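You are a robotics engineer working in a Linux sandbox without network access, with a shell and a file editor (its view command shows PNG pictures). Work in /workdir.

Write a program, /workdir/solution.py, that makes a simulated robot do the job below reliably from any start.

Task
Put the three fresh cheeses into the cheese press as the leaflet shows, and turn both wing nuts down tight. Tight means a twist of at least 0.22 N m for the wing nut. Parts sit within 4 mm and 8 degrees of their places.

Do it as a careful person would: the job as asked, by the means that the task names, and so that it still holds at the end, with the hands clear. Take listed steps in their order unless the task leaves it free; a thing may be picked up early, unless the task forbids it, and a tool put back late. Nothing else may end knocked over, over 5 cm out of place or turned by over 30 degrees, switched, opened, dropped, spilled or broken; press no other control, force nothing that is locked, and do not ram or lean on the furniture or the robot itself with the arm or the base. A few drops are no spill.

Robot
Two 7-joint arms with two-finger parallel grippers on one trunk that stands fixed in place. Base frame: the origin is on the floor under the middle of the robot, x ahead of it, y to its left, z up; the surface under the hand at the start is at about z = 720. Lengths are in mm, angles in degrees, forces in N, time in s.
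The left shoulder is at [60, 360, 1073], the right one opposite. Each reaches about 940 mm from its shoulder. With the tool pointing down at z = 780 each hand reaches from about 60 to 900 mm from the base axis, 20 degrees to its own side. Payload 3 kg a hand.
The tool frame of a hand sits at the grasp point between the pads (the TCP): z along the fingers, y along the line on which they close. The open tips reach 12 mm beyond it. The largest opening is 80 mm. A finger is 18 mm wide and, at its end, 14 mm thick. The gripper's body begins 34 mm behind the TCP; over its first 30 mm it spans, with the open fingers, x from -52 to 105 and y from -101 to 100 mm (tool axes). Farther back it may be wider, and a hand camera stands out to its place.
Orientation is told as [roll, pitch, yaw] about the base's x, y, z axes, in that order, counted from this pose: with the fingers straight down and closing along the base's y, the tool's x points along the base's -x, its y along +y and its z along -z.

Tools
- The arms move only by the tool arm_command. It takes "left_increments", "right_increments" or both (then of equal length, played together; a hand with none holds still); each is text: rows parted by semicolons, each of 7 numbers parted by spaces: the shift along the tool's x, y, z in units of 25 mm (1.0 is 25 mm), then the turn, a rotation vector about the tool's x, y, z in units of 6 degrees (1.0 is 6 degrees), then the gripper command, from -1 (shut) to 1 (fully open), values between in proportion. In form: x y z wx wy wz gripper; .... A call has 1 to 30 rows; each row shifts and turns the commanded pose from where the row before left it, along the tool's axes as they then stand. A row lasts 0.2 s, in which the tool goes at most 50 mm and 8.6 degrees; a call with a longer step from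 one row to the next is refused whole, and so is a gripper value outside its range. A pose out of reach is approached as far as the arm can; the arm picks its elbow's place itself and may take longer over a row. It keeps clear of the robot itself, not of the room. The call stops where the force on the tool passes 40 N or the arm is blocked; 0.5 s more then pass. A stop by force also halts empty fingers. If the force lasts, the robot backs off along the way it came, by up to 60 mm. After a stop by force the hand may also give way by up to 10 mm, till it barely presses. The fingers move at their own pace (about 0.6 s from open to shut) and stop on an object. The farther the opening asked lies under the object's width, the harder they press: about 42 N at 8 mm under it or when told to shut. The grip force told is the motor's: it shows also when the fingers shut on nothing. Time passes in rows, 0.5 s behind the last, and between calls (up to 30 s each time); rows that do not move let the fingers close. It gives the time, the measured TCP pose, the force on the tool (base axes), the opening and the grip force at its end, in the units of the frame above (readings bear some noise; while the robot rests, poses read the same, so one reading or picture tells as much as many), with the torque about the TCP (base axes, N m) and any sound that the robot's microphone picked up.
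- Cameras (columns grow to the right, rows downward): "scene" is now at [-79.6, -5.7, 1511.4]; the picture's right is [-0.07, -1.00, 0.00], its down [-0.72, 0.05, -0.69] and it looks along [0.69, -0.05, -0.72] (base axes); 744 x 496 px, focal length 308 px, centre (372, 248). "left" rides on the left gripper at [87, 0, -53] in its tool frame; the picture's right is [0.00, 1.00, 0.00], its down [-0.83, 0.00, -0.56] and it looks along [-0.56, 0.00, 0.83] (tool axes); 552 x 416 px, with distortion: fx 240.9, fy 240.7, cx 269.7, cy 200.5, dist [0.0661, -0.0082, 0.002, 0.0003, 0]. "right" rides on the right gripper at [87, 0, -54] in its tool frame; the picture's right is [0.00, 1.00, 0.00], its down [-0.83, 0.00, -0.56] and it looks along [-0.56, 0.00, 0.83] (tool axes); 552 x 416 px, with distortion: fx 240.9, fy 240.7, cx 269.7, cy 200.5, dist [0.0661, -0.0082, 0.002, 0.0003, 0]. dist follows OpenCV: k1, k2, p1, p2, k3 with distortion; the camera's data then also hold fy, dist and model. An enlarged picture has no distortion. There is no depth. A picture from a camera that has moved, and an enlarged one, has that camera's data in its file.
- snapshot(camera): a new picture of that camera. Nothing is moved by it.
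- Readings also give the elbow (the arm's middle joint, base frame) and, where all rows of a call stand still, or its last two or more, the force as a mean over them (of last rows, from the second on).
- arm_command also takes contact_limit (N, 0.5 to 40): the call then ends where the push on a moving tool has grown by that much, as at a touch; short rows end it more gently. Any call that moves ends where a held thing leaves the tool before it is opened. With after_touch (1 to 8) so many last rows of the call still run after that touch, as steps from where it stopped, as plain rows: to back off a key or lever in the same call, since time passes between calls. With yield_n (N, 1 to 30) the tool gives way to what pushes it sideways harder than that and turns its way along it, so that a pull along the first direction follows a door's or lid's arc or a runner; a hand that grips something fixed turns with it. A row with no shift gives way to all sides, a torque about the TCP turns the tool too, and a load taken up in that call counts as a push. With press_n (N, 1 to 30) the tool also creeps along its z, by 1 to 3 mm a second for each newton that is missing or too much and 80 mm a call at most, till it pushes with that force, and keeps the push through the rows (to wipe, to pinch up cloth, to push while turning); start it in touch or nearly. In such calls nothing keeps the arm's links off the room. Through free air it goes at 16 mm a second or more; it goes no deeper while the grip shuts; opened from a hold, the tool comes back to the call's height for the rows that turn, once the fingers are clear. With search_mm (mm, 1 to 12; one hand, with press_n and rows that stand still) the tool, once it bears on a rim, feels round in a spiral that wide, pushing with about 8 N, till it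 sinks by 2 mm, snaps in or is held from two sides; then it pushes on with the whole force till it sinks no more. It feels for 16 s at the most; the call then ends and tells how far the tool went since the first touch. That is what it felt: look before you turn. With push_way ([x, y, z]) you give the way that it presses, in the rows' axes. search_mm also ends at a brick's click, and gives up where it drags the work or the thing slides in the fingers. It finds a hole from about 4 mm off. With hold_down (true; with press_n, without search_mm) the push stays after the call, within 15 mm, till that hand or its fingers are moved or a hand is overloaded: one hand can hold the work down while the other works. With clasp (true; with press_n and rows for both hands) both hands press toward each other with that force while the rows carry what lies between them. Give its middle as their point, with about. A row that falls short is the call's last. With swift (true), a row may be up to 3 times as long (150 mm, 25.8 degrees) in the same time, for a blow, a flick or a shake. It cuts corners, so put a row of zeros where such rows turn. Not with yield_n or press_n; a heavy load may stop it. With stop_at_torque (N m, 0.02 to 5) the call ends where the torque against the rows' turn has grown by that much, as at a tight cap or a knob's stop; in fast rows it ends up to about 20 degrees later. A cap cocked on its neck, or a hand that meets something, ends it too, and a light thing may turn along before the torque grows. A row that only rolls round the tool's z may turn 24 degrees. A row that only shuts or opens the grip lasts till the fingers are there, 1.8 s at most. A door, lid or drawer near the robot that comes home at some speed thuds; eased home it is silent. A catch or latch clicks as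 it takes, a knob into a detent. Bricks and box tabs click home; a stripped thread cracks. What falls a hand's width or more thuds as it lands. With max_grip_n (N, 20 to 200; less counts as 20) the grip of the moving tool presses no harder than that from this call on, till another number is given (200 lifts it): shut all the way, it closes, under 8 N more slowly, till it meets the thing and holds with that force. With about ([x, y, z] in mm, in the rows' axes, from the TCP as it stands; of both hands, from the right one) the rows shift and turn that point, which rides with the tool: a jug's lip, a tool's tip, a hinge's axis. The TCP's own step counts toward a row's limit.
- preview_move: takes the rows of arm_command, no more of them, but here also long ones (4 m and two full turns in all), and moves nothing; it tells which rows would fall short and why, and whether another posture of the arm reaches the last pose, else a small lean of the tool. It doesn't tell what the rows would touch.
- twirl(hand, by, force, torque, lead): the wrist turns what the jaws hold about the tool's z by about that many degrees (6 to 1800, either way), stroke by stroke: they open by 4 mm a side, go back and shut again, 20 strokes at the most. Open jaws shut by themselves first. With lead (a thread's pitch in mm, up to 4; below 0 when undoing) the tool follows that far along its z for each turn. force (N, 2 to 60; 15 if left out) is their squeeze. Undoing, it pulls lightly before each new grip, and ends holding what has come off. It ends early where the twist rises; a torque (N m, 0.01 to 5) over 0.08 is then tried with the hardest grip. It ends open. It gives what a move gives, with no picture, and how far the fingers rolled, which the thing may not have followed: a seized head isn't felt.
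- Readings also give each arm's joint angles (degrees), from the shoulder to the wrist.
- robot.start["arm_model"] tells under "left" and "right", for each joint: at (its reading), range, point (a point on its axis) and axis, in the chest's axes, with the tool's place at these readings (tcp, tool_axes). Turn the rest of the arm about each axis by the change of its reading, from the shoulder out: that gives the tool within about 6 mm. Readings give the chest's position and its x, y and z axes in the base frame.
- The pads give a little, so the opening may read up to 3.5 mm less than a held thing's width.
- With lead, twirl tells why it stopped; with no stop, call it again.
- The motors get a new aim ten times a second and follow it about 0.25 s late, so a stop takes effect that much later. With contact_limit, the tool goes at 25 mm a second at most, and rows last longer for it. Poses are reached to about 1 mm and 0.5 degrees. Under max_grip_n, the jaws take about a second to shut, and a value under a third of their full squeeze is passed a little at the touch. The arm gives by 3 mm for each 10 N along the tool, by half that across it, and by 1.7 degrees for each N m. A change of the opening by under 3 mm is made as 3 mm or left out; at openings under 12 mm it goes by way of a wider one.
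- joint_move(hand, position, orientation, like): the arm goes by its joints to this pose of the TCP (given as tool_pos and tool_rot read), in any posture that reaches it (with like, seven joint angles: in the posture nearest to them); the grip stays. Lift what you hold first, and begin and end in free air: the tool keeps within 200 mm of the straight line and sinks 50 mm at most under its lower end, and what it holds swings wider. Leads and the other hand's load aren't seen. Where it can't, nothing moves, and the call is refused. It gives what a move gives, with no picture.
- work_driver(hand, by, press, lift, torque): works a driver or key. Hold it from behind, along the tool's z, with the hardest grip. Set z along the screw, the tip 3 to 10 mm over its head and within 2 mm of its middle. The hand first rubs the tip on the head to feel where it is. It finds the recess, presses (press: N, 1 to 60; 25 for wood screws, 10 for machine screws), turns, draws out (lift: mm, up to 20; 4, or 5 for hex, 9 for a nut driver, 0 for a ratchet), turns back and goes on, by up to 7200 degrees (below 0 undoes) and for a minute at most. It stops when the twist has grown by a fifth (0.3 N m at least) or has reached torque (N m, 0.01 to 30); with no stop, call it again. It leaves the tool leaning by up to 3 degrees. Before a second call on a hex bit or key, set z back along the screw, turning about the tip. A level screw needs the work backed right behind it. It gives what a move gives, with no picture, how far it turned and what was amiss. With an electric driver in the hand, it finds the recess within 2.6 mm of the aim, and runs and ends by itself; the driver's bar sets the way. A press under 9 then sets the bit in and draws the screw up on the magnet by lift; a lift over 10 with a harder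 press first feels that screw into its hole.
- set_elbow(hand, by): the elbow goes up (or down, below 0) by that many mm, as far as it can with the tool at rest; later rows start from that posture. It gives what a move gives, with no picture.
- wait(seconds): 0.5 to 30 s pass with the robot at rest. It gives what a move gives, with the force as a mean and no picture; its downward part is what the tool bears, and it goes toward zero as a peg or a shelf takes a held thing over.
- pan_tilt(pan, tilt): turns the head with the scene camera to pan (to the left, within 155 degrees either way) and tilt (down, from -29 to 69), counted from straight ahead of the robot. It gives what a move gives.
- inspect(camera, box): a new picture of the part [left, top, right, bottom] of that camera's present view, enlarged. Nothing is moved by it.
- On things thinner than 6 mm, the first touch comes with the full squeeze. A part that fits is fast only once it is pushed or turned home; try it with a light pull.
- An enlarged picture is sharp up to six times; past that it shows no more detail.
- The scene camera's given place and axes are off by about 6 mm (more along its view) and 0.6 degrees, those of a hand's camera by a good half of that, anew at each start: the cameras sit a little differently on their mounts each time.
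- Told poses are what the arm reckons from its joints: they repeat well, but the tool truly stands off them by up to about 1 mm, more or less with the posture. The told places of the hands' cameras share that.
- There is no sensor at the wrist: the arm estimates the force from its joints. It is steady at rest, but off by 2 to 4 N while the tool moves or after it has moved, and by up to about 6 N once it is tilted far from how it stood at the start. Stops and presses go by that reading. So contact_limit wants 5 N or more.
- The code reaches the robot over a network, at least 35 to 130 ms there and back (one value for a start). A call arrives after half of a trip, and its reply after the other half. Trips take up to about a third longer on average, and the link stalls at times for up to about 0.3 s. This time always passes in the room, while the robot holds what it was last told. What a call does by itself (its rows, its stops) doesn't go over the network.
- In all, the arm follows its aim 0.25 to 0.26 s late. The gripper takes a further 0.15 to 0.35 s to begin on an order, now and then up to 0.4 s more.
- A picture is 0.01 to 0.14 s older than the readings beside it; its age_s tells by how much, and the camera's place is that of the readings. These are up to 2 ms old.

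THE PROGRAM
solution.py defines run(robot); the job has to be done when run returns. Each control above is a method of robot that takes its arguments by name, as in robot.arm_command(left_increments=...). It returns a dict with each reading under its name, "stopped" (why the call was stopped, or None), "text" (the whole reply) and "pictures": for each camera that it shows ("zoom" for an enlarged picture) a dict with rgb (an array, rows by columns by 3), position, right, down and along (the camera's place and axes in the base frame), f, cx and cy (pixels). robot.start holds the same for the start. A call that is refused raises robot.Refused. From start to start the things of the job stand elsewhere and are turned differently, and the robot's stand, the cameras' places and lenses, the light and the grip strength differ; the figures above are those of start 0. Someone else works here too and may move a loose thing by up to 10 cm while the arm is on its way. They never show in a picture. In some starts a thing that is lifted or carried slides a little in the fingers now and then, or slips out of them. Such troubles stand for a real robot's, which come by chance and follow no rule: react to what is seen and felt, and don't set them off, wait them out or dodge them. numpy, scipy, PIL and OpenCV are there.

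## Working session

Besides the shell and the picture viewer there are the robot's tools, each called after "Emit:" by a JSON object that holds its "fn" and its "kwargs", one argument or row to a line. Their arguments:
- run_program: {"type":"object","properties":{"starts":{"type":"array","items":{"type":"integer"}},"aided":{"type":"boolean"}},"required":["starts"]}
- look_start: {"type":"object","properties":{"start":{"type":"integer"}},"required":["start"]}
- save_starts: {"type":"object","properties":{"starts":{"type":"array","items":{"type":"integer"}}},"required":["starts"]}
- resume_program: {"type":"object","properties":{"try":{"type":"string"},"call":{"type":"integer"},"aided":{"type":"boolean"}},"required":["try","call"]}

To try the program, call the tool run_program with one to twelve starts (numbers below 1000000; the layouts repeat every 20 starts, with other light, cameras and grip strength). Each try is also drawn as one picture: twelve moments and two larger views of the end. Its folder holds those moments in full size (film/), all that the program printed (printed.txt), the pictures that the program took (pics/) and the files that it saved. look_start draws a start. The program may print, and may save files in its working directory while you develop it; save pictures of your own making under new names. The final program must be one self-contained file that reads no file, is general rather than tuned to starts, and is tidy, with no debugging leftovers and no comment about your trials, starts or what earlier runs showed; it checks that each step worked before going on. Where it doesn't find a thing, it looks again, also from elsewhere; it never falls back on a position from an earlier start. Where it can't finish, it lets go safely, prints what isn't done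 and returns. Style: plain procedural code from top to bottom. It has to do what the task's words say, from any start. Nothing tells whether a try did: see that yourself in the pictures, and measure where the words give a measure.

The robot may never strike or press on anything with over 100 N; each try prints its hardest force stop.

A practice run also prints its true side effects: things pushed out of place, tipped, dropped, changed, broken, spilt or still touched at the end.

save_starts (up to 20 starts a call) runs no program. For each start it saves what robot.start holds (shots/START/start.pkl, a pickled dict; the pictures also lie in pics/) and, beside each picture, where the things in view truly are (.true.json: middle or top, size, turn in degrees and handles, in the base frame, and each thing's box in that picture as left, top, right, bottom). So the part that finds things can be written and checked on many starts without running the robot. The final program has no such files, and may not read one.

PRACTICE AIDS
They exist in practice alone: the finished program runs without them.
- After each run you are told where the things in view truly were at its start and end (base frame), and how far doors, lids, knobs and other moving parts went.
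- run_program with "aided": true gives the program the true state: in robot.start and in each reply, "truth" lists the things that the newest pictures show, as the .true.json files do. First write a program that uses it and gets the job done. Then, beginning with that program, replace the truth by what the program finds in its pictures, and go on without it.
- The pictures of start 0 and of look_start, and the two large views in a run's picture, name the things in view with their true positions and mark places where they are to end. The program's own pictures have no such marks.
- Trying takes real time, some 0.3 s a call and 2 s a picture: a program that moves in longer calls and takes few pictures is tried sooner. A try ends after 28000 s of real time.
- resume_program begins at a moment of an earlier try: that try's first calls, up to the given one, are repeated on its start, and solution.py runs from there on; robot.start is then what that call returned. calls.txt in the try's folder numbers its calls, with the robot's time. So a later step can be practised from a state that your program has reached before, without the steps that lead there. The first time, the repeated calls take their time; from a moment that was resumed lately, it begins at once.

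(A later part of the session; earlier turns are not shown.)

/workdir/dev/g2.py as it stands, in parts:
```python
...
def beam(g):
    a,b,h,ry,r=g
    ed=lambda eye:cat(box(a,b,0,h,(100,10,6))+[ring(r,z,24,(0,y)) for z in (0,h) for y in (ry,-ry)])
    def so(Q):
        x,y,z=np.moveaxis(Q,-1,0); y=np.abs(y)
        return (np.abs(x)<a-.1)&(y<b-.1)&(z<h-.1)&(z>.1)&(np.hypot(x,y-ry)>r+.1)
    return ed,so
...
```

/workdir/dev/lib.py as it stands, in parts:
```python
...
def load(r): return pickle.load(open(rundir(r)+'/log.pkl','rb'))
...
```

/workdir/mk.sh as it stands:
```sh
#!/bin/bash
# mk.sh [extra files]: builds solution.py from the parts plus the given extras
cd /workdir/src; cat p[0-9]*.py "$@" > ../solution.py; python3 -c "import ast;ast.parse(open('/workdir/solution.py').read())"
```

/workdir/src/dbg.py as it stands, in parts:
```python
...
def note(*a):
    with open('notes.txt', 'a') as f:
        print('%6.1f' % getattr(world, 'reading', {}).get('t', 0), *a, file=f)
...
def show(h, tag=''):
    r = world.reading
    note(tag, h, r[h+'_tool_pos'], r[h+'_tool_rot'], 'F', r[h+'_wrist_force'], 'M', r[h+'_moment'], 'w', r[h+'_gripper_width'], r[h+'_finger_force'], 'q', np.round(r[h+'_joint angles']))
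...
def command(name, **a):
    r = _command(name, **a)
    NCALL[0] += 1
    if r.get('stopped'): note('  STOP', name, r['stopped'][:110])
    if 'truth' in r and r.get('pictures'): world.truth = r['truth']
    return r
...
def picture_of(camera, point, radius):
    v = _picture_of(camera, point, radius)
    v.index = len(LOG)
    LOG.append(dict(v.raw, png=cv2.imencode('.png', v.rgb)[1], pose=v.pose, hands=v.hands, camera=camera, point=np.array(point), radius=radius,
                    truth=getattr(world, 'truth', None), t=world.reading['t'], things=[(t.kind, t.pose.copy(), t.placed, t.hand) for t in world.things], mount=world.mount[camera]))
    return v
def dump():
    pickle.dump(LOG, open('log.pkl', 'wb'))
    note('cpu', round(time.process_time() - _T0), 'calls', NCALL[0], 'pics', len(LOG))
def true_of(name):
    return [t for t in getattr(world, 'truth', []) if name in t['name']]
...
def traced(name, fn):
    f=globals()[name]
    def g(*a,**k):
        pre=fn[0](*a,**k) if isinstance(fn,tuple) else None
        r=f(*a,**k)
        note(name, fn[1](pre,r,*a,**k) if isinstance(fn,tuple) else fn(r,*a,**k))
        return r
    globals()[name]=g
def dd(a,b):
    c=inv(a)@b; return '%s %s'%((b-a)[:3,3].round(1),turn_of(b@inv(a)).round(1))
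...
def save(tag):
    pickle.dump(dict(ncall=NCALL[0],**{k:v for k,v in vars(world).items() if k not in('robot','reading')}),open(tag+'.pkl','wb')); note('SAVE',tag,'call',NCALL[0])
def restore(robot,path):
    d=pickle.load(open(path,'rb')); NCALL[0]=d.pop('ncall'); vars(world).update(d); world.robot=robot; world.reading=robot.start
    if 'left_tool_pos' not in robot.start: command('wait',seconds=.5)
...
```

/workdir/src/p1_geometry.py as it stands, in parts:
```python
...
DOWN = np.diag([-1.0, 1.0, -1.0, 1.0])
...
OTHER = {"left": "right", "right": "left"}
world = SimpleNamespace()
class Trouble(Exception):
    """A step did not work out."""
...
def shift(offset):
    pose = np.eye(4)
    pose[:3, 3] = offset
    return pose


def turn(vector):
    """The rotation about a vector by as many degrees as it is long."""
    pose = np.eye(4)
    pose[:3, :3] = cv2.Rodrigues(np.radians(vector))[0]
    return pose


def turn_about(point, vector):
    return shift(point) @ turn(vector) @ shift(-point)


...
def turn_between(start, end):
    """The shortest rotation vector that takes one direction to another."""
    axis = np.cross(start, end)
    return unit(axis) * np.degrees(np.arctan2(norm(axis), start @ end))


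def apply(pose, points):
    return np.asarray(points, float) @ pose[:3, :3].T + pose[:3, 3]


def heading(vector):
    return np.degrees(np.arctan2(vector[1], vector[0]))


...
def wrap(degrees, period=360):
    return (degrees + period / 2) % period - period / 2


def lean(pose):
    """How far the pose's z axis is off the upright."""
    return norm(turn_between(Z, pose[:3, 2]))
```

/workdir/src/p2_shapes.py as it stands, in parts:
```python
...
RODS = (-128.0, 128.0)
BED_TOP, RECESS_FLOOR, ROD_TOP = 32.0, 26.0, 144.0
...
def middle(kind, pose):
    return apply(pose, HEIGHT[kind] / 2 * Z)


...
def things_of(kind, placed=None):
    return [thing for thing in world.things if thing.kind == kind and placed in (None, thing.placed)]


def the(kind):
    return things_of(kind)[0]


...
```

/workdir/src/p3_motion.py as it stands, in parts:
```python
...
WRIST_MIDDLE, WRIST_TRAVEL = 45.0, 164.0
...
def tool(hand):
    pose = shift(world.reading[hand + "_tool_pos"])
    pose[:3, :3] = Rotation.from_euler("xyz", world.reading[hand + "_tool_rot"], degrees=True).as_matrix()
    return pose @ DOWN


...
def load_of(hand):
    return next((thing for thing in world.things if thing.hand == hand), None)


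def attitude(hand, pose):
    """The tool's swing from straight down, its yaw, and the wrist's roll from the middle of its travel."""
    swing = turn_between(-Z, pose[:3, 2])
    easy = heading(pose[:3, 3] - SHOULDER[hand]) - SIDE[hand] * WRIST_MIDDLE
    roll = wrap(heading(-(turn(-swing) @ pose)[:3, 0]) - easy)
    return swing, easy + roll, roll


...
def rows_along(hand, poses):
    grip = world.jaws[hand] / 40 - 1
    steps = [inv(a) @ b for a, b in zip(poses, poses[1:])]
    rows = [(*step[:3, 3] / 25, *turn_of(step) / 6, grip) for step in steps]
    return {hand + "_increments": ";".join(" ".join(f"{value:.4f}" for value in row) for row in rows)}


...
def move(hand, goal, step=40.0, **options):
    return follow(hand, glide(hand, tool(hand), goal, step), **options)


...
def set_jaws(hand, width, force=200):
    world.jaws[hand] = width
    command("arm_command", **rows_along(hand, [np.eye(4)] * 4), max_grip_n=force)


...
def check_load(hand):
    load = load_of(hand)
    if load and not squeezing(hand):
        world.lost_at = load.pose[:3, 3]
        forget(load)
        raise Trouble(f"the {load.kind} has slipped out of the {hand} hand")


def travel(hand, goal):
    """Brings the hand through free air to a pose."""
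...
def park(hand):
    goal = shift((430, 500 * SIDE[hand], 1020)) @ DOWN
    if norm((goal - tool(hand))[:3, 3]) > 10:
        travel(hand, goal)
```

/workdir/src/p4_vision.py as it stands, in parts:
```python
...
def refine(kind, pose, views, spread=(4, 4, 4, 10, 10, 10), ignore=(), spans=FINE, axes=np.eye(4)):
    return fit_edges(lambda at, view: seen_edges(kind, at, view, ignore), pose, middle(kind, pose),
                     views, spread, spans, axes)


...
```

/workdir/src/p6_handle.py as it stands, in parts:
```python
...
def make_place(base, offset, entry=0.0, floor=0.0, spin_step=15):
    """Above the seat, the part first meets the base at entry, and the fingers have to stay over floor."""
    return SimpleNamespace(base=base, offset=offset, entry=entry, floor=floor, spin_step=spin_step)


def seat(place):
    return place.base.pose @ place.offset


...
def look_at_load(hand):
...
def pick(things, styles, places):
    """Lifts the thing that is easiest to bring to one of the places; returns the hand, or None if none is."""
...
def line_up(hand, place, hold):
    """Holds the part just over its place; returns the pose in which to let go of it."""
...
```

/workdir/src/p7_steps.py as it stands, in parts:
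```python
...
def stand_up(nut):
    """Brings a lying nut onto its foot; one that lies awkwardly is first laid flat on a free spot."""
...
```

```bash
cd /workdir/dev; cat ../runs/020_start0/notes.txt
```

```text
 617.7 turn right [793.2, -170.2, 885.8] [0.5, 0.2, 151.1] F [-4.0, 0.9, 2.3] M [0.08, 0.08, 0.07] w 17.1 29.0 q [  11.   50.    6.   69.   -6.   61. -134.]
 617.7 t: 617.7 | left_tool_pos: [430.4, 499.1, 1021.1] | left_tool_rot: [0.2, 0.2, 0.1] | left_wrist_force: [0.6, 0.6, 0.3] | left_moment: [-0.19, 0.06, -0.01] | left_gripper_width: 44.7 | left_finger_force: 0.1 | left_joint angles: [-61.0, -29.4, 39.7, 149.5, 21.9, 56.0, -37.7] | left_elbow: [58.1, 246.9, 1379.2] | right_
 618.8 turn right [793.4, -170.5, 884.7] [0.4, 0.3, 106.6] F [-3.2, 0.8, -0.5] M [-0.01, -0.2, -0.07] w 17.1 29.1 q [ 15.  50.  -1.  69.   1.  61. -92.]
 620.0 turn right [793.5, -170.6, 881.7] [0.0, 0.5, 62.8] F [-6.9, -1.4, 2.7] M [0.07, -0.05, -0.03] w 17.1 29.6 q [ 20.  51.  -8.  69.   6.  61. -51.]
 621.1 turn right [793.7, -170.6, 881.6] [-0.4, 0.3, 18.8] F [-5.4, -0.4, 1.0] M [0.01, 0.03, -0.1] w 17.1 29.4 q [ 24.  52. -14.  69.  12.  61. -10.]
 622.2 turn right [793.4, -170.7, 881.3] [-0.3, -0.3, -25.3] F [-5.0, 0.3, 4.3] M [0.0, -0.21, -0.1] w 17.1 29.1 q [ 28.  53. -21.  69.  18.  61.  32.]
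 623.2 turn right [793.5, -170.7, 881.2] [-0.3, -0.3, -69.3] F [-4.8, -0.9, 2.3] M [-0.13, -0.08, 0.02] w 17.1 28.6 q [ 32.  54. -27.  68.  24.  63.  73.]
 623.2 ['stopped', 'text', 't', 'left_tool_pos', 'left_tool_rot', 'left_wrist_force', 'left_moment', 'left_gripper_width', 'left_finger_force', 'left_joint angles', 'left_elbow', 'right_tool_pos', 'right_tool_rot', 'right_wrist_force', 'right_moment', 'right_gripper_width', 'right_finger_force', 'right_joint angles', 'right_elbow', "right joints allow a turn about the tool's z of", 'chest position', 'chest axes', 'head pan, tilt', 'truth', 'pictures']
 623.2 fit_load #0 0.75 d [-0.2 -0.5  0.5] [ 0.1 -0.1  0.9] ERR [ 0.6 -0.6  0.4] tilt 1.1/0
 623.2 SAVE turned call 465
 624.7 pull right [793.4, -170.7, 881.2] [-0.3, -0.4, -69.1] F [-2.1, -0.4, -1.9] M [0.01, -0.1, -0.01] w 17.1 28.9 q [ 32.  54. -27.  69.  24.  63.  73.]
 624.7 fit_load #1 0.77 d [ 0.  -0.1 -0.1] [ 0.  -0.   0.2] ERR [ 0.5 -0.7  0.3] tilt 1.1/0
 624.7 cpu 0 calls 467 pics 2
```

```bash
cd /workdir; cat > src/e_c.py <<'EOF'
def roll(hand,by,step=22.5,**o):
    n=int(np.ceil(abs(by)/step))
    return command('arm_command',**rows_along(hand,[turn(by*i/n*Z) for i in range(n+1)]),**o)
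def run(robot):
    restore(robot,'/workdir/runs/020_start0/turned.pkl')
    try:
        hand='right'; nut=load_of(hand); nut.hand=None
        note(world.reading.get("right joints allow a turn about the tool's z of"))
        axis=tool(hand)
        for i in range(16):
            set_jaws(hand,52); roll(hand,-180)
            p=tool(hand); p[:3,3]=axis[:3,3]-0.625*i*Z; p=turn_about(p[:3,3],turn_between(p[:3,2],-Z))@p
            move(hand,p,5)
            set_jaws(hand,0,35); show(hand,'shut')
            save('s%d'%i)
            r=roll(hand,180,stop_at_torque=0.2); show(hand,'turn')
            if r['stopped']: break
        save('stop')
        for i in range(5):
            command('wait',seconds=.5); show(hand,'rest')
            roll(hand,5)
    except Trouble as e: print(e); note('TROUBLE',e)
    finally:
        dump()
EOF
./mk.sh dbg.py e_c.py
```

```text
(no output)
```

Emit:
{"fn": "resume_program", "kwargs": {
  "try": "020_start0",
  "call": 465,
  "aided": true
}}

```text
start 0: the program ran to its end; ended at 660 s after 25 calls; force stops 0; side effects: press nut is still touched; picture: runs/021_start0/film.png
truly, at the start (base frame, mm): press bed middle [801.0, -42.0, 802.0], turned 88.0 degrees; cheese mould middle [678.0, 165.0, 761.0], turned -90.0 degrees; fresh cheese middle [718.0, -280.0, 752.0], turned -79.0 degrees; wooden follower middle [753.0, 192.0, 751.0], turned -100.0 degrees; cheese mould middle [678.0, 255.0, 761.0], turned -90.0 degrees; fresh cheese middle [817.0, -484.0, 746.0], turned 15.0 degrees; wooden follower middle [831.0, 253.0, 751.0], turned -169.0 degrees; cheese mould middle [612.0, 408.0, 756.0], turned 75.0 degrees; fresh cheese middle [791.0, -363.0, 750.0], turned -157.0 degrees; wooden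 follower middle [757.0, 399.0, 747.0], turned 70.0 degrees; press beam middle [663.0, -45.0, 751.0], turned -90.0 degrees; wing nut middle [615.0, -334.0, 729.0], turned -179.0 degrees; wing nut middle [674.0, -477.0, 731.0], turned -177.0 degrees; draining board middle [735.0, -45.0, 731.0], turned -90.0 degrees; cheese press leaflet middle [991.0, -237.0, 853.0], turned -86.0 degrees
truly, at the end (base frame, mm): press bed middle [793.0, -43.0, 802.0], turned 90.0 degrees; cheese mould middle [795.0, -121.0, 787.0], turned 162.0 degrees; wooden follower middle [792.0, 35.0, 821.0], turned -145.0 degrees; cheese mould middle [794.0, -43.0, 787.0], turned -76.0 degrees; wooden follower middle [794.0, -43.0, 821.0], turned 160.0 degrees; cheese mould middle [792.0, 36.0, 787.0], turned -21.0 degrees; wooden follower middle [795.0, -121.0, 821.0], turned -51.0 degrees; press beam middle [794.0, -42.0, 851.0], turned -90.0 degrees; wing nut middle [614.0, -334.0, 729.0], turned -179.0 degrees; wing nut middle [793.0, -171.0, 876.0], turned -122.0 degrees; draining board middle [735.0, -45.0, 731.0], turned -90.0 degrees; cheese press leaflet middle [991.0, -237.0, 853.0], turned -86.0 degrees
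```

```bash
cd /workdir/dev; grep -v SAVE ../runs/021_start0/notes.txt | cut -c1-125;  grep  SAVE ../runs/021_start0/notes.txt | tail -3
```

```text
 623.3 None
 630.3 shut right [793.8, -171.3, 881.1] [-0.1, -0.1, 111.0] F [-1.5, 0.5, -0.8] M [-0.14, 0.06, -0.04] w 17.1 35.0 q [ 12.  
 633.3 turn right [793.3, -170.2, 880.8] [0.0, 0.1, -69.0] F [-4.2, 3.1, 0.7] M [-0.04, -0.06, -0.06] w 17.1 35.1 q [ 32.  54
 639.9 shut right [793.5, -170.5, 880.2] [0.0, 0.1, 111.0] F [-0.9, 0.7, 1.1] M [-0.04, -0.07, 0.01] w 17.1 28.6 q [ 12.  51.
 642.5 turn right [793.6, -171.1, 879.8] [0.0, 0.3, -69.3] F [-0.7, -2.8, 0.4] M [-0.01, 0.01, 0.13] w 17.1 28.6 q [ 31.  54.
 649.6 shut right [793.4, -170.4, 879.8] [-0.3, 0.1, 111.0] F [-2.0, 1.7, 1.1] M [-0.15, -0.05, -0.13] w 17.1 35.6 q [ 12.  5
 650.7   STOP arm_command stopped in row 3 (right hand): the torque grew by the amount asked; the commanded pose is now the m
 650.7 turn right [793.6, -170.5, 879.8] [0.0, -0.2, 83.6] F [1.4, 1.0, 0.3] M [-0.03, 0.1, 0.02] w 17.1 35.8 q [ 15.  51.  -
 651.8 rest right [793.6, -170.4, 879.8] [0.0, -0.1, 83.6] F [0.8, -0.1, 0.0] M [0.01, 0.13, 0.02] w 17.1 35.3 q [ 15.  51.  
 653.5 rest right [793.6, -170.5, 879.7] [0.0, -0.1, 78.5] F [-0.7, 1.2, 1.7] M [0.05, 0.08, -0.04] w 17.1 35.7 q [ 16.  51. 
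 655.3 rest right [793.6, -170.5, 879.7] [0.0, -0.1, 73.7] F [0.0, 1.0, 0.7] M [-0.06, 0.08, -0.06] w 17.1 35.1 q [ 16.  51. 
 657.1 rest right [793.6, -170.5, 879.7] [0.0, -0.1, 68.5] F [-2.0, 0.9, 0.3] M [0.01, -0.11, -0.11] w 17.1 35.9 q [ 17.  51.
 658.9 rest right [793.7, -170.5, 879.7] [0.0, -0.1, 63.5] F [-1.9, 1.2, 0.3] M [0.04, -0.09, -0.02] w 17.1 35.5 q [ 17.  51.
 659.7 cpu 0 calls 490 pics 0
 639.9 SAVE s1 call 474
 649.6 SAVE s2 call 479
 650.7 SAVE stop call 480
```

```bash
cd /workdir; cat > src/e_c.py <<'EOF'
def roll(hand,by,step=22.5,**o):
    n=int(np.ceil(abs(by)/step))
    return command('arm_command',**rows_along(hand,[turn(by*i/n*Z) for i in range(n+1)]),**o)
def brief(h,tag):
    r=world.reading; note(tag,r[h+'_tool_pos'],r[h+'_tool_rot'][2],'F',r[h+'_wrist_force'],'Mz',r[h+'_moment'][2],'w',r[h+'_gripper_width'],r[h+'_finger_force'],[l for l in r['text'].split('\n') if 'sound' in l or 'hear' in l])
def run(robot):
    restore(robot,'/workdir/runs/021_start0/stop.pkl')
    try:
        hand='right'
        roll(hand,153)
        axis=tool(hand)
        for i in range(12):
            set_jaws(hand,52); roll(hand,-180)
            p=tool(hand); p[:3,3]=axis[:3,3]-0.625*(i+1)*Z; p=turn_about(p[:3,3],turn_between(p[:3,2],-Z))@p
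            move(hand,p,5)
            set_jaws(hand,0,35)
            save('s%d'%i)
            r=roll(hand,180,stop_at_torque=0.4); brief(hand,'turn')
            if r['stopped']: break
        save('stop')
        for i in range(5):
            command('wait',seconds=3); brief(hand,'rest')
        look_at_load(hand) if load_of(hand) else picture_of(hand,tool(hand)[:3,3],40)
    except Trouble as e: print(e); note('TROUBLE',e)
    finally:
        dump()
EOF
./mk.sh dbg.py e_c.py
```

```text
(no output)
```

Emit:
{"fn": "resume_program", "kwargs": {
  "try": "021_start0",
  "call": 480,
  "aided": true
}}

```text
start 0: the program ran to its end; ended at 788 s after 67 calls; force stops 0; side effects: press nut is still touched; picture: runs/022_start0/film.png
truly, at the start (base frame, mm): press bed middle [801.0, -42.0, 802.0], turned 88.0 degrees; cheese mould middle [678.0, 165.0, 761.0], turned -90.0 degrees; fresh cheese middle [718.0, -280.0, 752.0], turned -79.0 degrees; wooden follower middle [753.0, 192.0, 751.0], turned -100.0 degrees; cheese mould middle [678.0, 255.0, 761.0], turned -90.0 degrees; fresh cheese middle [817.0, -484.0, 746.0], turned 15.0 degrees; wooden follower middle [831.0, 253.0, 751.0], turned -169.0 degrees; cheese mould middle [612.0, 408.0, 756.0], turned 75.0 degrees; fresh cheese middle [791.0, -363.0, 750.0], turned -157.0 degrees; wooden follower middle [757.0, 399.0, 747.0], turned 70.0 degrees; press beam middle [663.0, -45.0, 751.0], turned -90.0 degrees; wing nut middle [615.0, -334.0, 729.0], turned -179.0 degrees; wing nut middle [674.0, -477.0, 731.0], turned -177.0 degrees; draining board middle [735.0, -45.0, 731.0], turned -90.0 degrees; cheese press leaflet middle [991.0, -237.0, 853.0], turned -86.0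 degrees
truly, at the end (base frame, mm): press bed middle [794.0, -43.0, 802.0], turned 90.0 degrees; cheese mould middle [795.0, -122.0, 787.0], turned 162.0 degrees; wooden follower middle [794.0, 35.0, 821.0], turned -145.0 degrees; cheese mould middle [795.0, -44.0, 787.0], turned -77.0 degrees; wooden follower middle [795.0, -44.0, 821.0], turned 160.0 degrees; cheese mould middle [793.0, 35.0, 787.0], turned -22.0 degrees; wooden follower middle [795.0, -121.0, 821.0], turned -51.0 degrees; press beam middle [795.0, -44.0, 858.0], turned -90.0 degrees; wing nut middle [614.0, -334.0, 729.0], turned -179.0 degrees; wing nut middle [793.0, -171.0, 869.0], turned 106.0 degrees; draining board middle [735.0, -44.0, 731.0], turned -90.0 degrees; cheese press leaflet middle [991.0, -237.0, 853.0], turned -86.0 degrees
```

```bash
cd /workdir/dev; grep -v SAVE ../runs/022_start0/notes.txt | cut -c1-125;  grep  SAVE ../runs/022_start0/notes.txt | tail -3
```

```text
 661.8 turn [793.8, -170.3, 878.2] -69.6 F [-0.4, 3.1, -0.2] Mz -0.02 w 17.1 36.0 []
 672.4 turn [793.6, -170.9, 877.4] -69.3 F [-0.2, 2.2, 0.3] Mz -0.06 w 17.1 34.1 []
 681.3 turn [793.9, -171.5, 876.6] -69.5 F [-2.3, -0.6, -0.1] Mz -0.11 w 17.1 35.7 []
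 691.5 turn [793.7, -171.2, 876.2] -69.5 F [-1.3, -2.3, -1.0] Mz -0.05 w 17.1 35.9 []
 701.2 turn [793.3, -171.1, 876.5] -69.5 F [-0.7, 1.8, 0.6] Mz 0.11 w 17.1 35.5 []
 709.9 turn [793.5, -171.4, 875.0] -69.7 F [-1.1, -1.3, -0.1] Mz 0.07 w 17.1 28.9 []
 719.4 turn [793.5, -170.8, 874.3] -69.5 F [-3.3, 2.2, 0.3] Mz -0.07 w 17.1 35.8 []
 728.5 turn [793.2, -172.5, 873.9] -69.8 F [-3.1, -0.5, 0.8] Mz -0.01 w 17.1 29.3 []
 737.5 turn [793.0, -171.0, 873.8] -69.6 F [-1.2, 3.3, -2.0] Mz -0.1 w 17.1 29.0 []
 750.2 turn [794.4, -172.0, 873.0] -69.3 F [-3.3, 0.8, -0.1] Mz 0.04 w 17.1 28.8 []
 761.1 turn [792.8, -172.6, 872.4] -69.7 F [-2.4, -3.2, 0.4] Mz 0.13 w 17.1 28.2 []
 770.3 turn [793.2, -173.2, 870.9] -69.5 F [-3.4, -2.0, -0.2] Mz 0.14 w 17.1 28.9 []
 773.9 rest [793.3, -173.1, 870.9] -69.7 F [-3.0, -1.2, -0.4] Mz 0.05 w 17.1 28.6 []
 777.4 rest [793.3, -173.0, 870.9] -69.7 F [-2.9, -1.0, -0.1] Mz 0.05 w 17.1 29.5 []
 781.0 rest [793.4, -172.9, 870.9] -69.7 F [-2.5, -0.9, -0.4] Mz 0.04 w 17.1 28.7 []
 784.5 rest [793.4, -172.8, 870.9] -69.7 F [-2.5, -0.8, -0.3] Mz 0.03 w 17.1 28.7 []
 788.1 rest [793.4, -172.8, 870.9] -69.7 F [-2.2, -0.6, -0.3] Mz 0.03 w 17.1 29.0 []
 788.1 cpu 0 calls 547 pics 1
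 757.8 SAVE s10 call 535
 768.2 SAVE s11 call 540
 770.3 SAVE stop call 541
```

```bash
cd /workdir; cat > src/p8_nuts.py <<'EOF'


# ---------------------------------------------------------------- the wing nuts

NUT_SEAT, PITCH, PAST_WINGS = 130.0, 1.25, 52
HUB = shift(13.5 * Z) @ DOWN


def roll(hand, by, step=22.5, **options):
    """Turns the tool about its own axis, clockwise as seen from above; returns why it stopped early, or None."""
    count = int(np.ceil(abs(by) / step))
    poses = [turn(by * row / count * Z) for row in range(count + 1)]
    return command("arm_command", **rows_along(hand, poses), **options)["stopped"]


def roll_left(hand, pose):
    """How far the wrist can still turn clockwise."""
    return attitude(hand, pose)[2] + WRIST_TRAVEL - 20


def wound_back(hand, poses):
    """Of some poses, the one that leaves the wrist the most room to turn clockwise."""
    return max(poses, key=lambda pose: roll_left(hand, pose) * (roll_left(hand, pose) < 2 * WRIST_TRAVEL - 38))


def height_over_seat(nut):
    return apply(inv(the("bed").pose), nut.pose[:3, 3])[2] - NUT_SEAT


def on_rod(nut, y):
    """The nut's pose, made to stand straight on its rod."""
    local = inv(the("bed").pose) @ nut.pose
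    return the("bed").pose @ shift((0, y, local[2, 3])) @ turn(heading(local[:3, 0]) * Z)


def catch_thread(hand, place):
    """Sets the held nut on a rod and turns it until a light pull no longer lifts it; returns whether it is fast."""
    nut = load_of(hand)
    for _ in range(3):
        held = inv(nut.grasp)
        pose = wound_back(hand, [seat(place) @ turn(spin * Z) @ held for spin in range(0, 360, 10)])
        release = line_up(hand, place, inv(seat(place)) @ pose)
        hover = tool(hand)
        move(hand, release, 1.5, contact_limit=5)
        for _ in range(3):
            roll(hand, roll_left(hand, tool(hand)) if height_over_seat(nut) < 10 else 60, press_n=4)
            if roll_left(hand, tool(hand)) < 10:
                break
        check_load(hand)
        before = tool(hand)
        move(hand, shift(4 * Z) @ before, 1, contact_limit=6)
        if tool(hand)[2, 3] - before[2, 3] < 2 and height_over_seat(nut) < 10:
            return True
        move(hand, shift((hover[2, 3] - tool(hand)[2, 3]) * Z) @ tool(hand), 3, contact_limit=10)
    return False


def take_hub(hand, nut):
    """Opens past the wings, winds the wrist back and grips the nut's hub anew."""
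    pose = wound_back(hand, [nut.pose @ turn(spin * Z) @ HUB for spin in (0, 180)])
    set_jaws(hand, PAST_WINGS)
    back = roll_left(hand, tool(hand)) - roll_left(hand, pose)
    if abs(back) > 8:
        roll(hand, back)
    move(hand, pose, 4, contact_limit=10)
    set_jaws(hand, 0, 35)


def stroke(hand, nut, most, **options):
    """Turns a gripped nut on by up to half a turn; returns whether the twist has stopped it."""
    before = tool(hand)
    stopped = roll(hand, min(most, roll_left(hand, before)), **options)
    turned = wrap(heading(before[:3, 0]) - heading(tool(hand)[:3, 0]) - 90) + 90
    nut.pose = nut.pose @ shift(-PITCH * turned / 360 * Z) @ turn(-turned * Z)
    return bool(stopped)


def leave_nut(hand):
    set_jaws(hand, PAST_WINGS)
    move(hand, shift(60 * Z) @ tool(hand), 12)


def run_down(hand, nut, height):
    while height_over_seat(nut) > height + 0.1:
        take_hub(hand, nut)
        if stroke(hand, nut, min(180, (height_over_seat(nut) - height) / PITCH * 360), stop_at_torque=0.4):
            break


def start_nut(y):
    """Brings a nut onto a rod and runs it down to just over the beam."""
    nut = min(things_of("nut", False), key=lambda nut: lean(nut.pose))
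    stand_up(nut)
    place = make_place(the("bed"), shift((0, y, NUT_SEAT)), ROD_TOP - NUT_SEAT)
    hand = pick([nut], ["nut hub"], [place])
    if hand is None or not catch_thread(hand, place):
        raise Trouble("a nut does not take the thread")
    look_at_load(hand)
    nut.hand, nut.placed = None, True
    nut.pose = on_rod(nut, y)
    run_down(hand, nut, 1.5)
    leave_nut(hand)
EOF
cat > src/e_c.py <<'EOF'
traced('catch_thread',lambda r,h,p:'%s h %.1f'%(r,height_over_seat(load_of(h))))
def brief(h):
    r=world.reading; return '%s %s F %s Mz %s w %s %s'%(r[h+'_tool_pos'],r[h+'_tool_rot'][2],r[h+'_wrist_force'],r[h+'_moment'][2],r[h+'_gripper_width'],r[h+'_finger_force'])
traced('stroke',lambda r,h,n,m,**k:'%s h %.1f %s'%(r,height_over_seat(n),brief(h)))
def run(robot):
    restore(robot,'/workdir/runs/018_start0/up0.pkl')
    try:
        start_nut(128); save('n1')
        start_nut(-128); save('n2')
    except Trouble as e: print(e); note('TROUBLE',e)
    finally:
        dump()
EOF
./mk.sh dbg.py e_c.py
```

```text
(no output)
```

Emit:
{"fn": "resume_program", "kwargs": {
  "try": "018_start0",
  "call": 434,
  "aided": true
}}

```text
start 0: the program ran to its end; ended at 926 s after 203 calls; force stops 0; side effects: none; picture: runs/023_start0/film.png
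truly, at the start (base frame, mm): press bed middle [801.0, -42.0, 802.0], turned 88.0 degrees; cheese mould middle [678.0, 165.0, 761.0], turned -90.0 degrees; fresh cheese middle [718.0, -280.0, 752.0], turned -79.0 degrees; wooden follower middle [753.0, 192.0, 751.0], turned -100.0 degrees; cheese mould middle [678.0, 255.0, 761.0], turned -90.0 degrees; fresh cheese middle [817.0, -484.0, 746.0], turned 15.0 degrees; wooden follower middle [831.0, 253.0, 751.0], turned -169.0 degrees; cheese mould middle [612.0, 408.0, 756.0], turned 75.0 degrees; fresh cheese middle [791.0, -363.0, 750.0], turned -157.0 degrees; wooden follower middle [757.0, 399.0, 747.0], turned 70.0 degrees; press beam middle [663.0, -45.0, 751.0], turned -90.0 degrees; wing nut middle [615.0, -334.0, 729.0], turned -179.0 degrees; wing nut middle [674.0, -477.0, 731.0], turned -177.0 degrees; draining board middle [735.0, -45.0, 731.0], turned -90.0 degrees; cheese press leaflet middle [991.0, -237.0, 853.0], turned -86.0 degrees
truly, at the end (base frame, mm): press bed middle [792.0, -43.0, 802.0], turned 89.0 degrees; cheese mould middle [792.0, -122.0, 787.0], turned 162.0 degrees; wooden follower middle [792.0, 35.0, 821.0], turned -145.0 degrees; cheese mould middle [793.0, -44.0, 787.0], turned -77.0 degrees; wooden follower middle [793.0, -44.0, 821.0], turned 159.0 degrees; cheese mould middle [792.0, 35.0, 787.0], turned -22.0 degrees; wooden follower middle [793.0, -121.0, 821.0], turned -52.0 degrees; press beam middle [793.0, -43.0, 851.0], turned -91.0 degrees; wing nut middle [791.0, -171.0, 873.0], turned 27.0 degrees; wing nut middle [793.0, 85.0, 873.0], turned -29.0 degrees; cheese press leaflet middle [991.0, -237.0, 853.0], turned -86.0 degrees; draining board middle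 [735.0, -45.0, 731.0], turned -90.0 degrees
```

```bash
cd /workdir/dev; cat ../runs/023_start0/notes.txt | cut -c1-135
```

```text
 592.8 examine nut #0 0.79 d [-0.3 -0.1 -0.1] [-0.1  0.2  0.4] ERR [ 0.2 -0.3  0.3] tilt 0.6/0
 598.8 choose ['nut hub'] left nut at [567.  -6. 720.] hold [ 0.  0. 14.] 180 w 18 sw 0,-1 roll -7 cpu 1
 605.4 examine nut #2 0.75 d [-0.3  0.4 -0. ] [-0.1  0.2 -0.1] ERR [-0.   0.2  0.3] tilt 0.4/0
 616.0 grip 17.2 29.5
 617.8 fit_load #3 0.77 d [0.3 0.1 0.4] [ 0.5 -0.3 -0.3] ERR [-0.4 -0.5  0.4] tilt 0.7/0
 624.0 fit_load #4 0.75 d [-0.3 -0.9  0.1] [ 0.7 -0.2  0.3] ERR [-1.2 -0.3  0.7] tilt 0.7/1
 624.0 fit_rods 0.65 d [-1.4  0.3  0. ] [ 0. -0.  0.]
 627.1 line_up sw -0,-0 roll 145
 631.0   STOP arm_command stopped in row 16 (left hand): the force on the tool changed by as much as was asked; the commanded pose now 
 636.8   STOP arm_command stopped in row 5 (left hand): the force on the tool changed by as much as was asked; the commanded pose now l
 636.8 catch_thread True h 5.3
 636.8 fit_load #5 0.77 d [-0.4 -0.7  0. ] [ 0.  -0.3  0.3] ERR [-0.2 -1.5  0.5] tilt 0.9/0
 645.9 stroke False h 4.7 [792.1, 85.2, 879.4] 150.5 F [-1.7, 2.0, 2.2] Mz -0.04 w 17.1 35.0
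 654.8 stroke False h 4.1 [792.2, 86.0, 879.5] 150.5 F [-1.0, 2.3, -0.1] Mz 0.09 w 17.1 36.0
 664.2 stroke False h 3.4 [792.4, 85.2, 878.2] 150.5 F [-0.4, 0.6, 0.4] Mz -0.07 w 17.1 29.0
 673.2 stroke False h 2.8 [791.8, 84.8, 877.3] 150.3 F [0.2, -1.9, 1.0] Mz 0.16 w 17.1 36.2
 682.5 stroke False h 2.2 [792.1, 85.8, 876.6] 150.2 F [-0.4, 2.3, 1.2] Mz -0.02 w 17.1 34.9
 691.8 stroke False h 1.6 [793.2, 85.5, 876.2] 150.1 F [1.8, -3.5, 1.3] Mz -0.11 w 17.1 29.2
 695.3 SAVE n1 call 497
 710.6 examine nut #6 0.75 d [-0.9 -0.2  0.5] [ 0.7  0.5 -1.3] ERR [ 0.3 -0.2 -0.2] tilt 90.1/90
 710.6 choose ['nut tips'] none
 710.6 choose ['nut tips', 'nut ends'] right nut at [ 614. -345.  729.] hold [10. 10. 11.] 90 w 22 sw -0,-19 roll -48 cpu 5
 718.5 examine nut #8 0.74 d [0.2 0.4 0. ] [-0.1  0.3  0.3] ERR [ 0.3  0.2 -0.3] tilt 90.1/90
 726.0   STOP arm_command stopped in row 11 (right hand): the force on the tool changed by as much as was asked; the commanded pose now
 729.1 grip 20.6 31.8
 730.8 fit_load #9 0.75 d [0.5 0.7 0.1] [-1.5  0.6  2.9] ERR [0.7 0.2 0.6] tilt 91.6/92
 736.4 fit_load #10 0.71 d [ 0.5  0.5 -1. ] [ 1.1 -0.4 -0.9] ERR [-0.   1.5 -1.5] tilt 90.6/90
 739.5 line_up sw -1,1 roll 9
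 750.8 examine nut #11 0.68 d [ 0.1  1.1 -1.1] [-19.2   2.1  -0.2] ERR [-0.4 -0.3 -0.1] tilt 87.8/90
 750.8 choose ['nut tips'] right nut at [577.  -5. 728.] hold [ 2.  5. 14.] 67 w 40 sw -0,-21 roll -80 cpu 10
 759.2 examine nut #13 0.74 d [0.7 1.4 0.1] [ 0.1 -0.8  0.4] ERR [ 0.2  1.  -0.1] tilt 88.5/90
 769.5 grip 39.3 32.3
 771.3 fit_load #14 0.85 d [-0.1 -0.4  0.4] [ 0.8 -2.1 -0.6] ERR [ 0.  -0.6 -0.3] tilt 90.7/90
 777.6 fit_load #15 0.81 d [ 1.  -1.1  0.9] [-0.8 -0.7  0.4] ERR [ 0.4 -0.2  0.2] tilt 23.3/24
 780.7 line_up sw -18,-42 roll 85
 803.7 examine nut #16 0.81 d [-1.9  0.1 -4.4] [-18.8 -19.3 -88.2] ERR [-0.6 -0.3 -0.7] tilt 0.3/0
 808.8 choose ['nut hub'] right nut at [567.  14. 719.] hold [ 0.  0. 14.] 180 w 18 sw -0,-0 roll 9 cpu 11
 815.4 examine nut #18 0.73 d [-0.   0.8  0. ] [ 0.1 -0.5 -0.1] ERR [-0.7  0.4 -0.7] tilt 0.5/0
 825.8 grip 17.2 31.4
 827.6 fit_load #19 0.71 d [ 0.2 -0.4  0.4] [ 0.4  0.  -0.2] ERR [ 0.6 -0.5 -0.1] tilt 0.5/0
 832.2 fit_load #20 0.75 d [-0.  -0.7 -0.2] [ 0.5 -0.5  0.1] ERR [-0.5 -0.1  0. ] tilt 0.9/1
 832.2 fit_rods 0.51 d [-1.5 -0.6  0. ] [-0. -0. -0.]
 835.4 line_up sw -0,0 roll 140
 838.1   STOP arm_command stopped in row 11 (right hand): the force on the tool changed by as much as was asked; the commanded pose now
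 843.6   STOP arm_command stopped in row 2 (right hand): the force on the tool changed by as much as was asked; the commanded pose now 
 843.6 catch_thread True h 4.9
 843.6 fit_load #21 0.71 d [-0.5  0.4  1.2] [0.  0.1 1.2] ERR [ 0.2 -0.   0.3] tilt 0.5/0
 854.3 stroke False h 5.5 [791.7, -169.4, 880.2] -83.8 F [0.4, 4.8, -1.4] Mz -0.06 w 17.1 35.3
 864.2 stroke False h 4.9 [791.2, -170.9, 879.4] -83.6 F [-0.6, 2.2, -1.0] Mz 0.09 w 17.1 28.5
 874.0 stroke False h 4.2 [790.4, -171.5, 878.6] -84.3 F [-1.7, -1.6, 0.2] Mz -0.08 w 17.1 28.5
 884.2 stroke False h 3.6 [790.4, -171.6, 878.3] -84.4 F [-2.5, 0.5, -0.2] Mz -0.05 w 17.1 34.2
 894.5 stroke False h 3.0 [790.6, -171.4, 878.3] -84.4 F [-1.7, 1.6, -1.6] Mz -0.1 w 17.1 29.1
 905.2 stroke False h 2.4 [790.4, -170.9, 877.2] -84.2 F [-0.4, 3.4, -0.4] Mz -0.1 w 17.1 29.1
 914.7 stroke False h 1.7 [790.8, -170.9, 877.6] -84.6 F [0.0, 3.6, 0.0] Mz -0.16 w 17.1 29.4
 923.1 stroke False h 1.5 [790.3, -171.7, 876.4] 24.5 F [-5.3, 0.4, 0.1] Mz 0.11 w 17.1 28.8
 926.4 SAVE n2 call 637
 926.4 cpu 12 calls 637 pics 22
```

```bash
cd /workdir; cat >> src/p8_nuts.py <<'EOF'


def reach_nut(nut):
    """Brings a hand down on a nut that is on its rod, and grips it."""
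    y = min(RODS, key=lambda y: norm(apply(the("bed").pose, y * Y) - nut.pose[:3, 3]))
    hand = "left" if y > 0 else "right"
    park(OTHER[hand])
    set_jaws(hand, PAST_WINGS)
    travel(hand, shift(45 * Z) @ wound_back(hand, [nut.pose @ turn(spin * Z) @ HUB for spin in (0, 180)]))
    view = picture_of(hand, middle("nut", nut.pose), 40)
    pose, score = refine("nut", nut.pose, [view], (2, 2, 1, 0.1, 0.1, 5), [nut])
    note('seen', '%.2f' % score, dd(nut.pose, pose))
    nut.pose = pose
    take_hub(hand, nut)
    return hand
EOF
cat > src/e_c.py <<'EOF'
def brief(h):
    r=world.reading; return '%s %s F %s Mz %s w %s %s'%(r[h+'_tool_pos'],r[h+'_tool_rot'][2],r[h+'_wrist_force'],r[h+'_moment'][2],r[h+'_gripper_width'],r[h+'_finger_force'])
def mz(h):
    r=command('wait',seconds=2)
    for l in r['text'].split('\n'):
        if l.split(':')[0] not in r and 'truth' not in l: note('   TEXT',l[:100])
    return r[h+'_moment'][2]
def run(robot):
    restore(robot,'/workdir/runs/023_start0/n2.pkl')
    try:
        for k in range(5):
            for nut in things_of('nut'):
                hand=reach_nut(nut); o=[mz(hand)]
                for i in range(3):
                    stroke(hand,nut,60,step=6); o.append(mz(hand))
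                note(hand,'h %.1f'%height_over_seat(nut),o,brief(hand))
                set_jaws(hand,52); note('   open',mz(hand))
                leave_nut(hand)
            save('k%d'%k)
    except Trouble as e: print(e); note('TROUBLE',e)
    finally:
        dump()
EOF
./mk.sh dbg.py e_c.py
```

```text
(no output)
```

Emit:
{"fn": "resume_program", "kwargs": {
  "try": "023_start0",
  "call": 637,
  "aided": true
}}

```text
start 0: the program ran to its end; ended at 1367 s after 187 calls; force stops 0; side effects: none; picture: runs/024_start0/film.png
truly, at the start (base frame, mm): press bed middle [801.0, -42.0, 802.0], turned 88.0 degrees; cheese mould middle [678.0, 165.0, 761.0], turned -90.0 degrees; fresh cheese middle [718.0, -280.0, 752.0], turned -79.0 degrees; wooden follower middle [753.0, 192.0, 751.0], turned -100.0 degrees; cheese mould middle [678.0, 255.0, 761.0], turned -90.0 degrees; fresh cheese middle [817.0, -484.0, 746.0], turned 15.0 degrees; wooden follower middle [831.0, 253.0, 751.0], turned -169.0 degrees; cheese mould middle [612.0, 408.0, 756.0], turned 75.0 degrees; fresh cheese middle [791.0, -363.0, 750.0], turned -157.0 degrees; wooden follower middle [757.0, 399.0, 747.0], turned 70.0 degrees; press beam middle [663.0, -45.0, 751.0], turned -90.0 degrees; wing nut middle [615.0, -334.0, 729.0], turned -179.0 degrees; wing nut middle [674.0, -477.0, 731.0], turned -177.0 degrees; draining board middle [735.0, -45.0, 731.0], turned -90.0 degrees; cheese press leaflet middle [991.0, -237.0, 853.0], turned -86.0 degrees
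truly, at the end (base frame, mm): press bed middle [673.0, 25.0, 801.0], turned 24.0 degrees; cheese mould middle [601.0, -7.0, 787.0], turned 96.0 degrees; wooden follower middle [744.0, 58.0, 818.0], turned 150.0 degrees; cheese mould middle [673.0, 24.0, 786.0], turned -142.0 degrees; wooden follower middle [673.0, 24.0, 820.0], turned 94.0 degrees; cheese mould middle [744.0, 58.0, 784.0], turned -87.0 degrees; wooden follower middle [602.0, -8.0, 821.0], turned -118.0 degrees; press beam middle [674.0, 24.0, 850.0], turned -156.0 degrees; wing nut middle [558.0, -29.0, 872.0], turned 55.0 degrees; wing nut middle [791.0, 77.0, 867.0], turned -154.0 degrees; cheese press leaflet middle [991.0, -237.0, 853.0], turned -86.0 degrees; draining board middle [613.0, 93.0, 731.0], turned -107.0 degrees
```

```bash
cd /workdir/dev; cat ../runs/024_start0/notes.txt | cut -c1-150
```

```text
 936.1 seen 0.78 [ 2.4 -0.4 -0.4] [ 0. -0.  2.]
 961.5 left h 0.5 [-0.05, 0.02, 0.01, 0.07] [792.9, 84.9, 875.4] 152.1 F [-0.1, -1.5, -1.0] Mz 0.07 w 17.1 29.2
 966.6    open -0.08
 985.5 seen 0.73 [0.4 0.2 0.1] [0.  0.  1.1]
1010.3 right h 1.2 [0.1, 0.04, 0.22, 0.22] [790.8, -171.3, 875.3] -84.4 F [-1.6, 3.1, 1.6] Mz 0.22 w 17.1 29.2
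1014.5    open 0.22
1017.4 SAVE k0 call 676
1027.1 seen 0.79 [-0.  -0.4 -0.3] [-0.   0.   0.5]
1052.3 left h -0.4 [-0.07, 0.0, -0.04, 0.03] [793.5, 84.3, 873.7] 152.1 F [-1.5, 0.4, -2.4] Mz 0.03 w 17.1 35.4
1057.5    open -0.05
1073.3 seen 0.75 [-0.2 -1.  -0.4] [-0.   0.   0.4]
1098.1 right h 0.1 [0.05, -0.24, -0.13, -0.07] [790.9, -171.1, 874.9] -84.5 F [0.4, 6.4, -1.8] Mz -0.07 w 17.1 35.3
1102.9    open -0.07
1105.8 SAVE k1 call 713
1115.7 seen 0.78 [0.1 0.3 0.2] [-0.  -0.   0.4]
1140.7 left h -0.8 [-0.03, 0.08, -0.04, 0.0] [793.4, 84.5, 874.0] 152.5 F [-1.2, 0.6, -2.9] Mz 0.0 w 17.1 35.2
1145.6    open 0.0
1161.2 seen 0.78 [-0.3  0.5  0.2] [0.  0.  0.4]
1185.8 right h -0.3 [-0.03, -0.12, -0.02, 0.08] [791.1, -172.0, 874.6] -84.2 F [-1.6, -1.5, -1.1] Mz 0.08 w 17.1 33.2
1189.9    open 0.05
1192.8 SAVE k2 call 750
1202.5 seen 0.76 [ 0.7 -0.5  0.3] [-0.  -0.  -0.3]
1227.4 left h -1.1 [0.16, -0.05, 0.01, 0.2] [794.3, 83.9, 873.2] 152.8 F [2.0, 0.8, 1.2] Mz 0.2 w 16.2 30.9
1231.7    open -0.05
1247.3 seen 0.79 [ 0.7 -0.7  0.1] [0.  0.  0.4]
1272.5 right h -0.8 [0.0, 0.07, 0.08, -0.06] [791.6, -172.8, 874.3] -84.0 F [-4.0, -1.3, -0.5] Mz -0.06 w 16.1 31.3
1277.4    open -0.09
1280.3 SAVE k3 call 787
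1290.0 seen 0.42 [-0.2 -0.5  0. ] [-0.  -0.   3.4]
1315.3 left h -1.7 [0.01, 1.01, 1.83, 1.27] [792.7, 81.6, 871.3] 158.4 F [0.3, -3.4, 0.0] Mz 1.27 w 23.8 39.5
1319.8    open 0.16
1335.4 seen 0.22 [-0.8  0.1  0. ] [ 0. -0.  1.]
1360.3 right h -1.3 [-0.01, 0.0, -0.05, -0.18] [790.5, -171.7, 874.3] -82.8 F [-1.8, 1.7, -1.9] Mz -0.18 w 0.0 17.7
1364.6    open -0.18
1367.5 SAVE k4 call 824
1367.5 cpu 2 calls 824 pics 10
```

```bash
cd /workdir; cat > src/e_c.py <<'EOF'
def tr(name,near):
    return min(true_of(name),key=lambda t:norm(np.array(t['centre'][:2])-near[:2]))
def run(robot):
    restore(robot,'/workdir/runs/024_start0/k2.pkl')
    try:
        for k,nut in enumerate(things_of('nut')):
            hand=reach_nut(nut); set_jaws(hand,0,200)
            for j in range(2):
              if j: 
                  take_hub(hand,nut); set_jaws(hand,0,200)
              for i in range(12):
                stroke(hand,nut,15,step=5); m1=world.reading[hand+'_moment'][2]
                r=command('wait',seconds=1); command('snapshot',camera=hand)
                t=tr('nut',nut.pose[:3,3]); b=tr('beam',nut.pose[:3,3])
                if i==0 and j==0: note(t)
                lag=wrap(t['turn']-heading(tool(hand)[:3,0]),180)
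                note(hand,j*180+15*i+15,'Mz',m1,r[hand+'_moment'][2],'w',r[hand+'_gripper_width'],r[hand+'_finger_force'],'lag %.1f'%lag,t['centre'][2],'beam',b['turn'],b['centre'][2],r[hand+'_wrist_force'])
                if abs(lag)>25: break
              if abs(lag)>25: break
            set_jaws(hand,52); note('   open',command('wait',seconds=2)[hand+'_moment'][2])
            leave_nut(hand); save('t%d'%k)
    except Trouble as e: print(e); note('TROUBLE',e)
    finally:
        dump()
EOF
./mk.sh dbg.py e_c.py; python3 -c "
import json;print([t for t in json.load(open('/workdir/shots/0/pics/000_scene.true.json')) if 'nut' in str(t)][:1] if 0 else open('/workdir/shots/0/pics/000_scene.true.json').read()[:600])"
```

```text
{"time_s": 0.0, "things": [{"name": "press bed", "centre": [801.0, -42.0, 802.0], "size": [296.0, 96.0, 144.0], "yaw": 88.0, "tilt": 0, "foot_top_z": [730.0, 874.0], "box": [325, 191, 407, 232]}, {"name": "cheese mould", "centre": [678.0, 165.0, 761.0], "size": [60.0, 60.0, 62.0], "yaw": -90.0, "tilt": 0, "foot_top_z": [730.0, 792.0], "box": [297, 230, 317, 255]}, {"name": "fresh cheese", "centre": [718.0, -280.0, 752.0], "size": [51.0, 51.0, 40.0], "yaw": -79.0, "tilt": 0, "foot_top_z": [732.0, 772.0], "box": [425, 223, 441, 240]}, {"name": "wooden follower", "centre": [753.0, 192.0, 751.0], 
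```

```bash
cd /workdir; sed -i "s/\['turn'\]/['yaw']/g" src/e_c.py; ./mk.sh dbg.py e_c.py
```

```text
(no output)
```

Emit:
{"fn": "resume_program", "kwargs": {
  "try": "024_start0",
  "call": 750,
  "aided": true
}}

```text
start 0: the program ran to its end; ended at 1327 s after 105 calls; force stops 0; side effects: none; picture: runs/025_start0/film.png
truly, at the start (base frame, mm): press bed middle [801.0, -42.0, 802.0], turned 88.0 degrees; cheese mould middle [678.0, 165.0, 761.0], turned -90.0 degrees; fresh cheese middle [718.0, -280.0, 752.0], turned -79.0 degrees; wooden follower middle [753.0, 192.0, 751.0], turned -100.0 degrees; cheese mould middle [678.0, 255.0, 761.0], turned -90.0 degrees; fresh cheese middle [817.0, -484.0, 746.0], turned 15.0 degrees; wooden follower middle [831.0, 253.0, 751.0], turned -169.0 degrees; cheese mould middle [612.0, 408.0, 756.0], turned 75.0 degrees; fresh cheese middle [791.0, -363.0, 750.0], turned -157.0 degrees; wooden follower middle [757.0, 399.0, 747.0], turned 70.0 degrees; press beam middle [663.0, -45.0, 751.0], turned -90.0 degrees; wing nut middle [615.0, -334.0, 729.0], turned -179.0 degrees; wing nut middle [674.0, -477.0, 731.0], turned -177.0 degrees; draining board middle [735.0, -45.0, 731.0], turned -90.0 degrees; cheese press leaflet middle [991.0, -237.0, 853.0], turned -86.0 degrees
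truly, at the end (base frame, mm): press bed middle [792.0, -44.0, 802.0], turned 90.0 degrees; cheese mould middle [793.0, -122.0, 787.0], turned 162.0 degrees; wooden follower middle [792.0, 34.0, 821.0], turned -145.0 degrees; cheese mould middle [793.0, -44.0, 787.0], turned -77.0 degrees; wooden follower middle [793.0, -44.0, 821.0], turned 160.0 degrees; cheese mould middle [792.0, 35.0, 787.0], turned -22.0 degrees; wooden follower middle [794.0, -122.0, 821.0], turned -51.0 degrees; press beam middle [792.0, -43.0, 851.0], turned -91.0 degrees; wing nut middle [791.0, -172.0, 871.0], turned 112.0 degrees; wing nut middle [793.0, 84.0, 871.0], turned 0.0 degrees; cheese press leaflet middle [991.0, -237.0, 853.0], turned -86.0 degrees; draining board middle [735.0, -45.0, 731.0], turned -90.0 degrees
```

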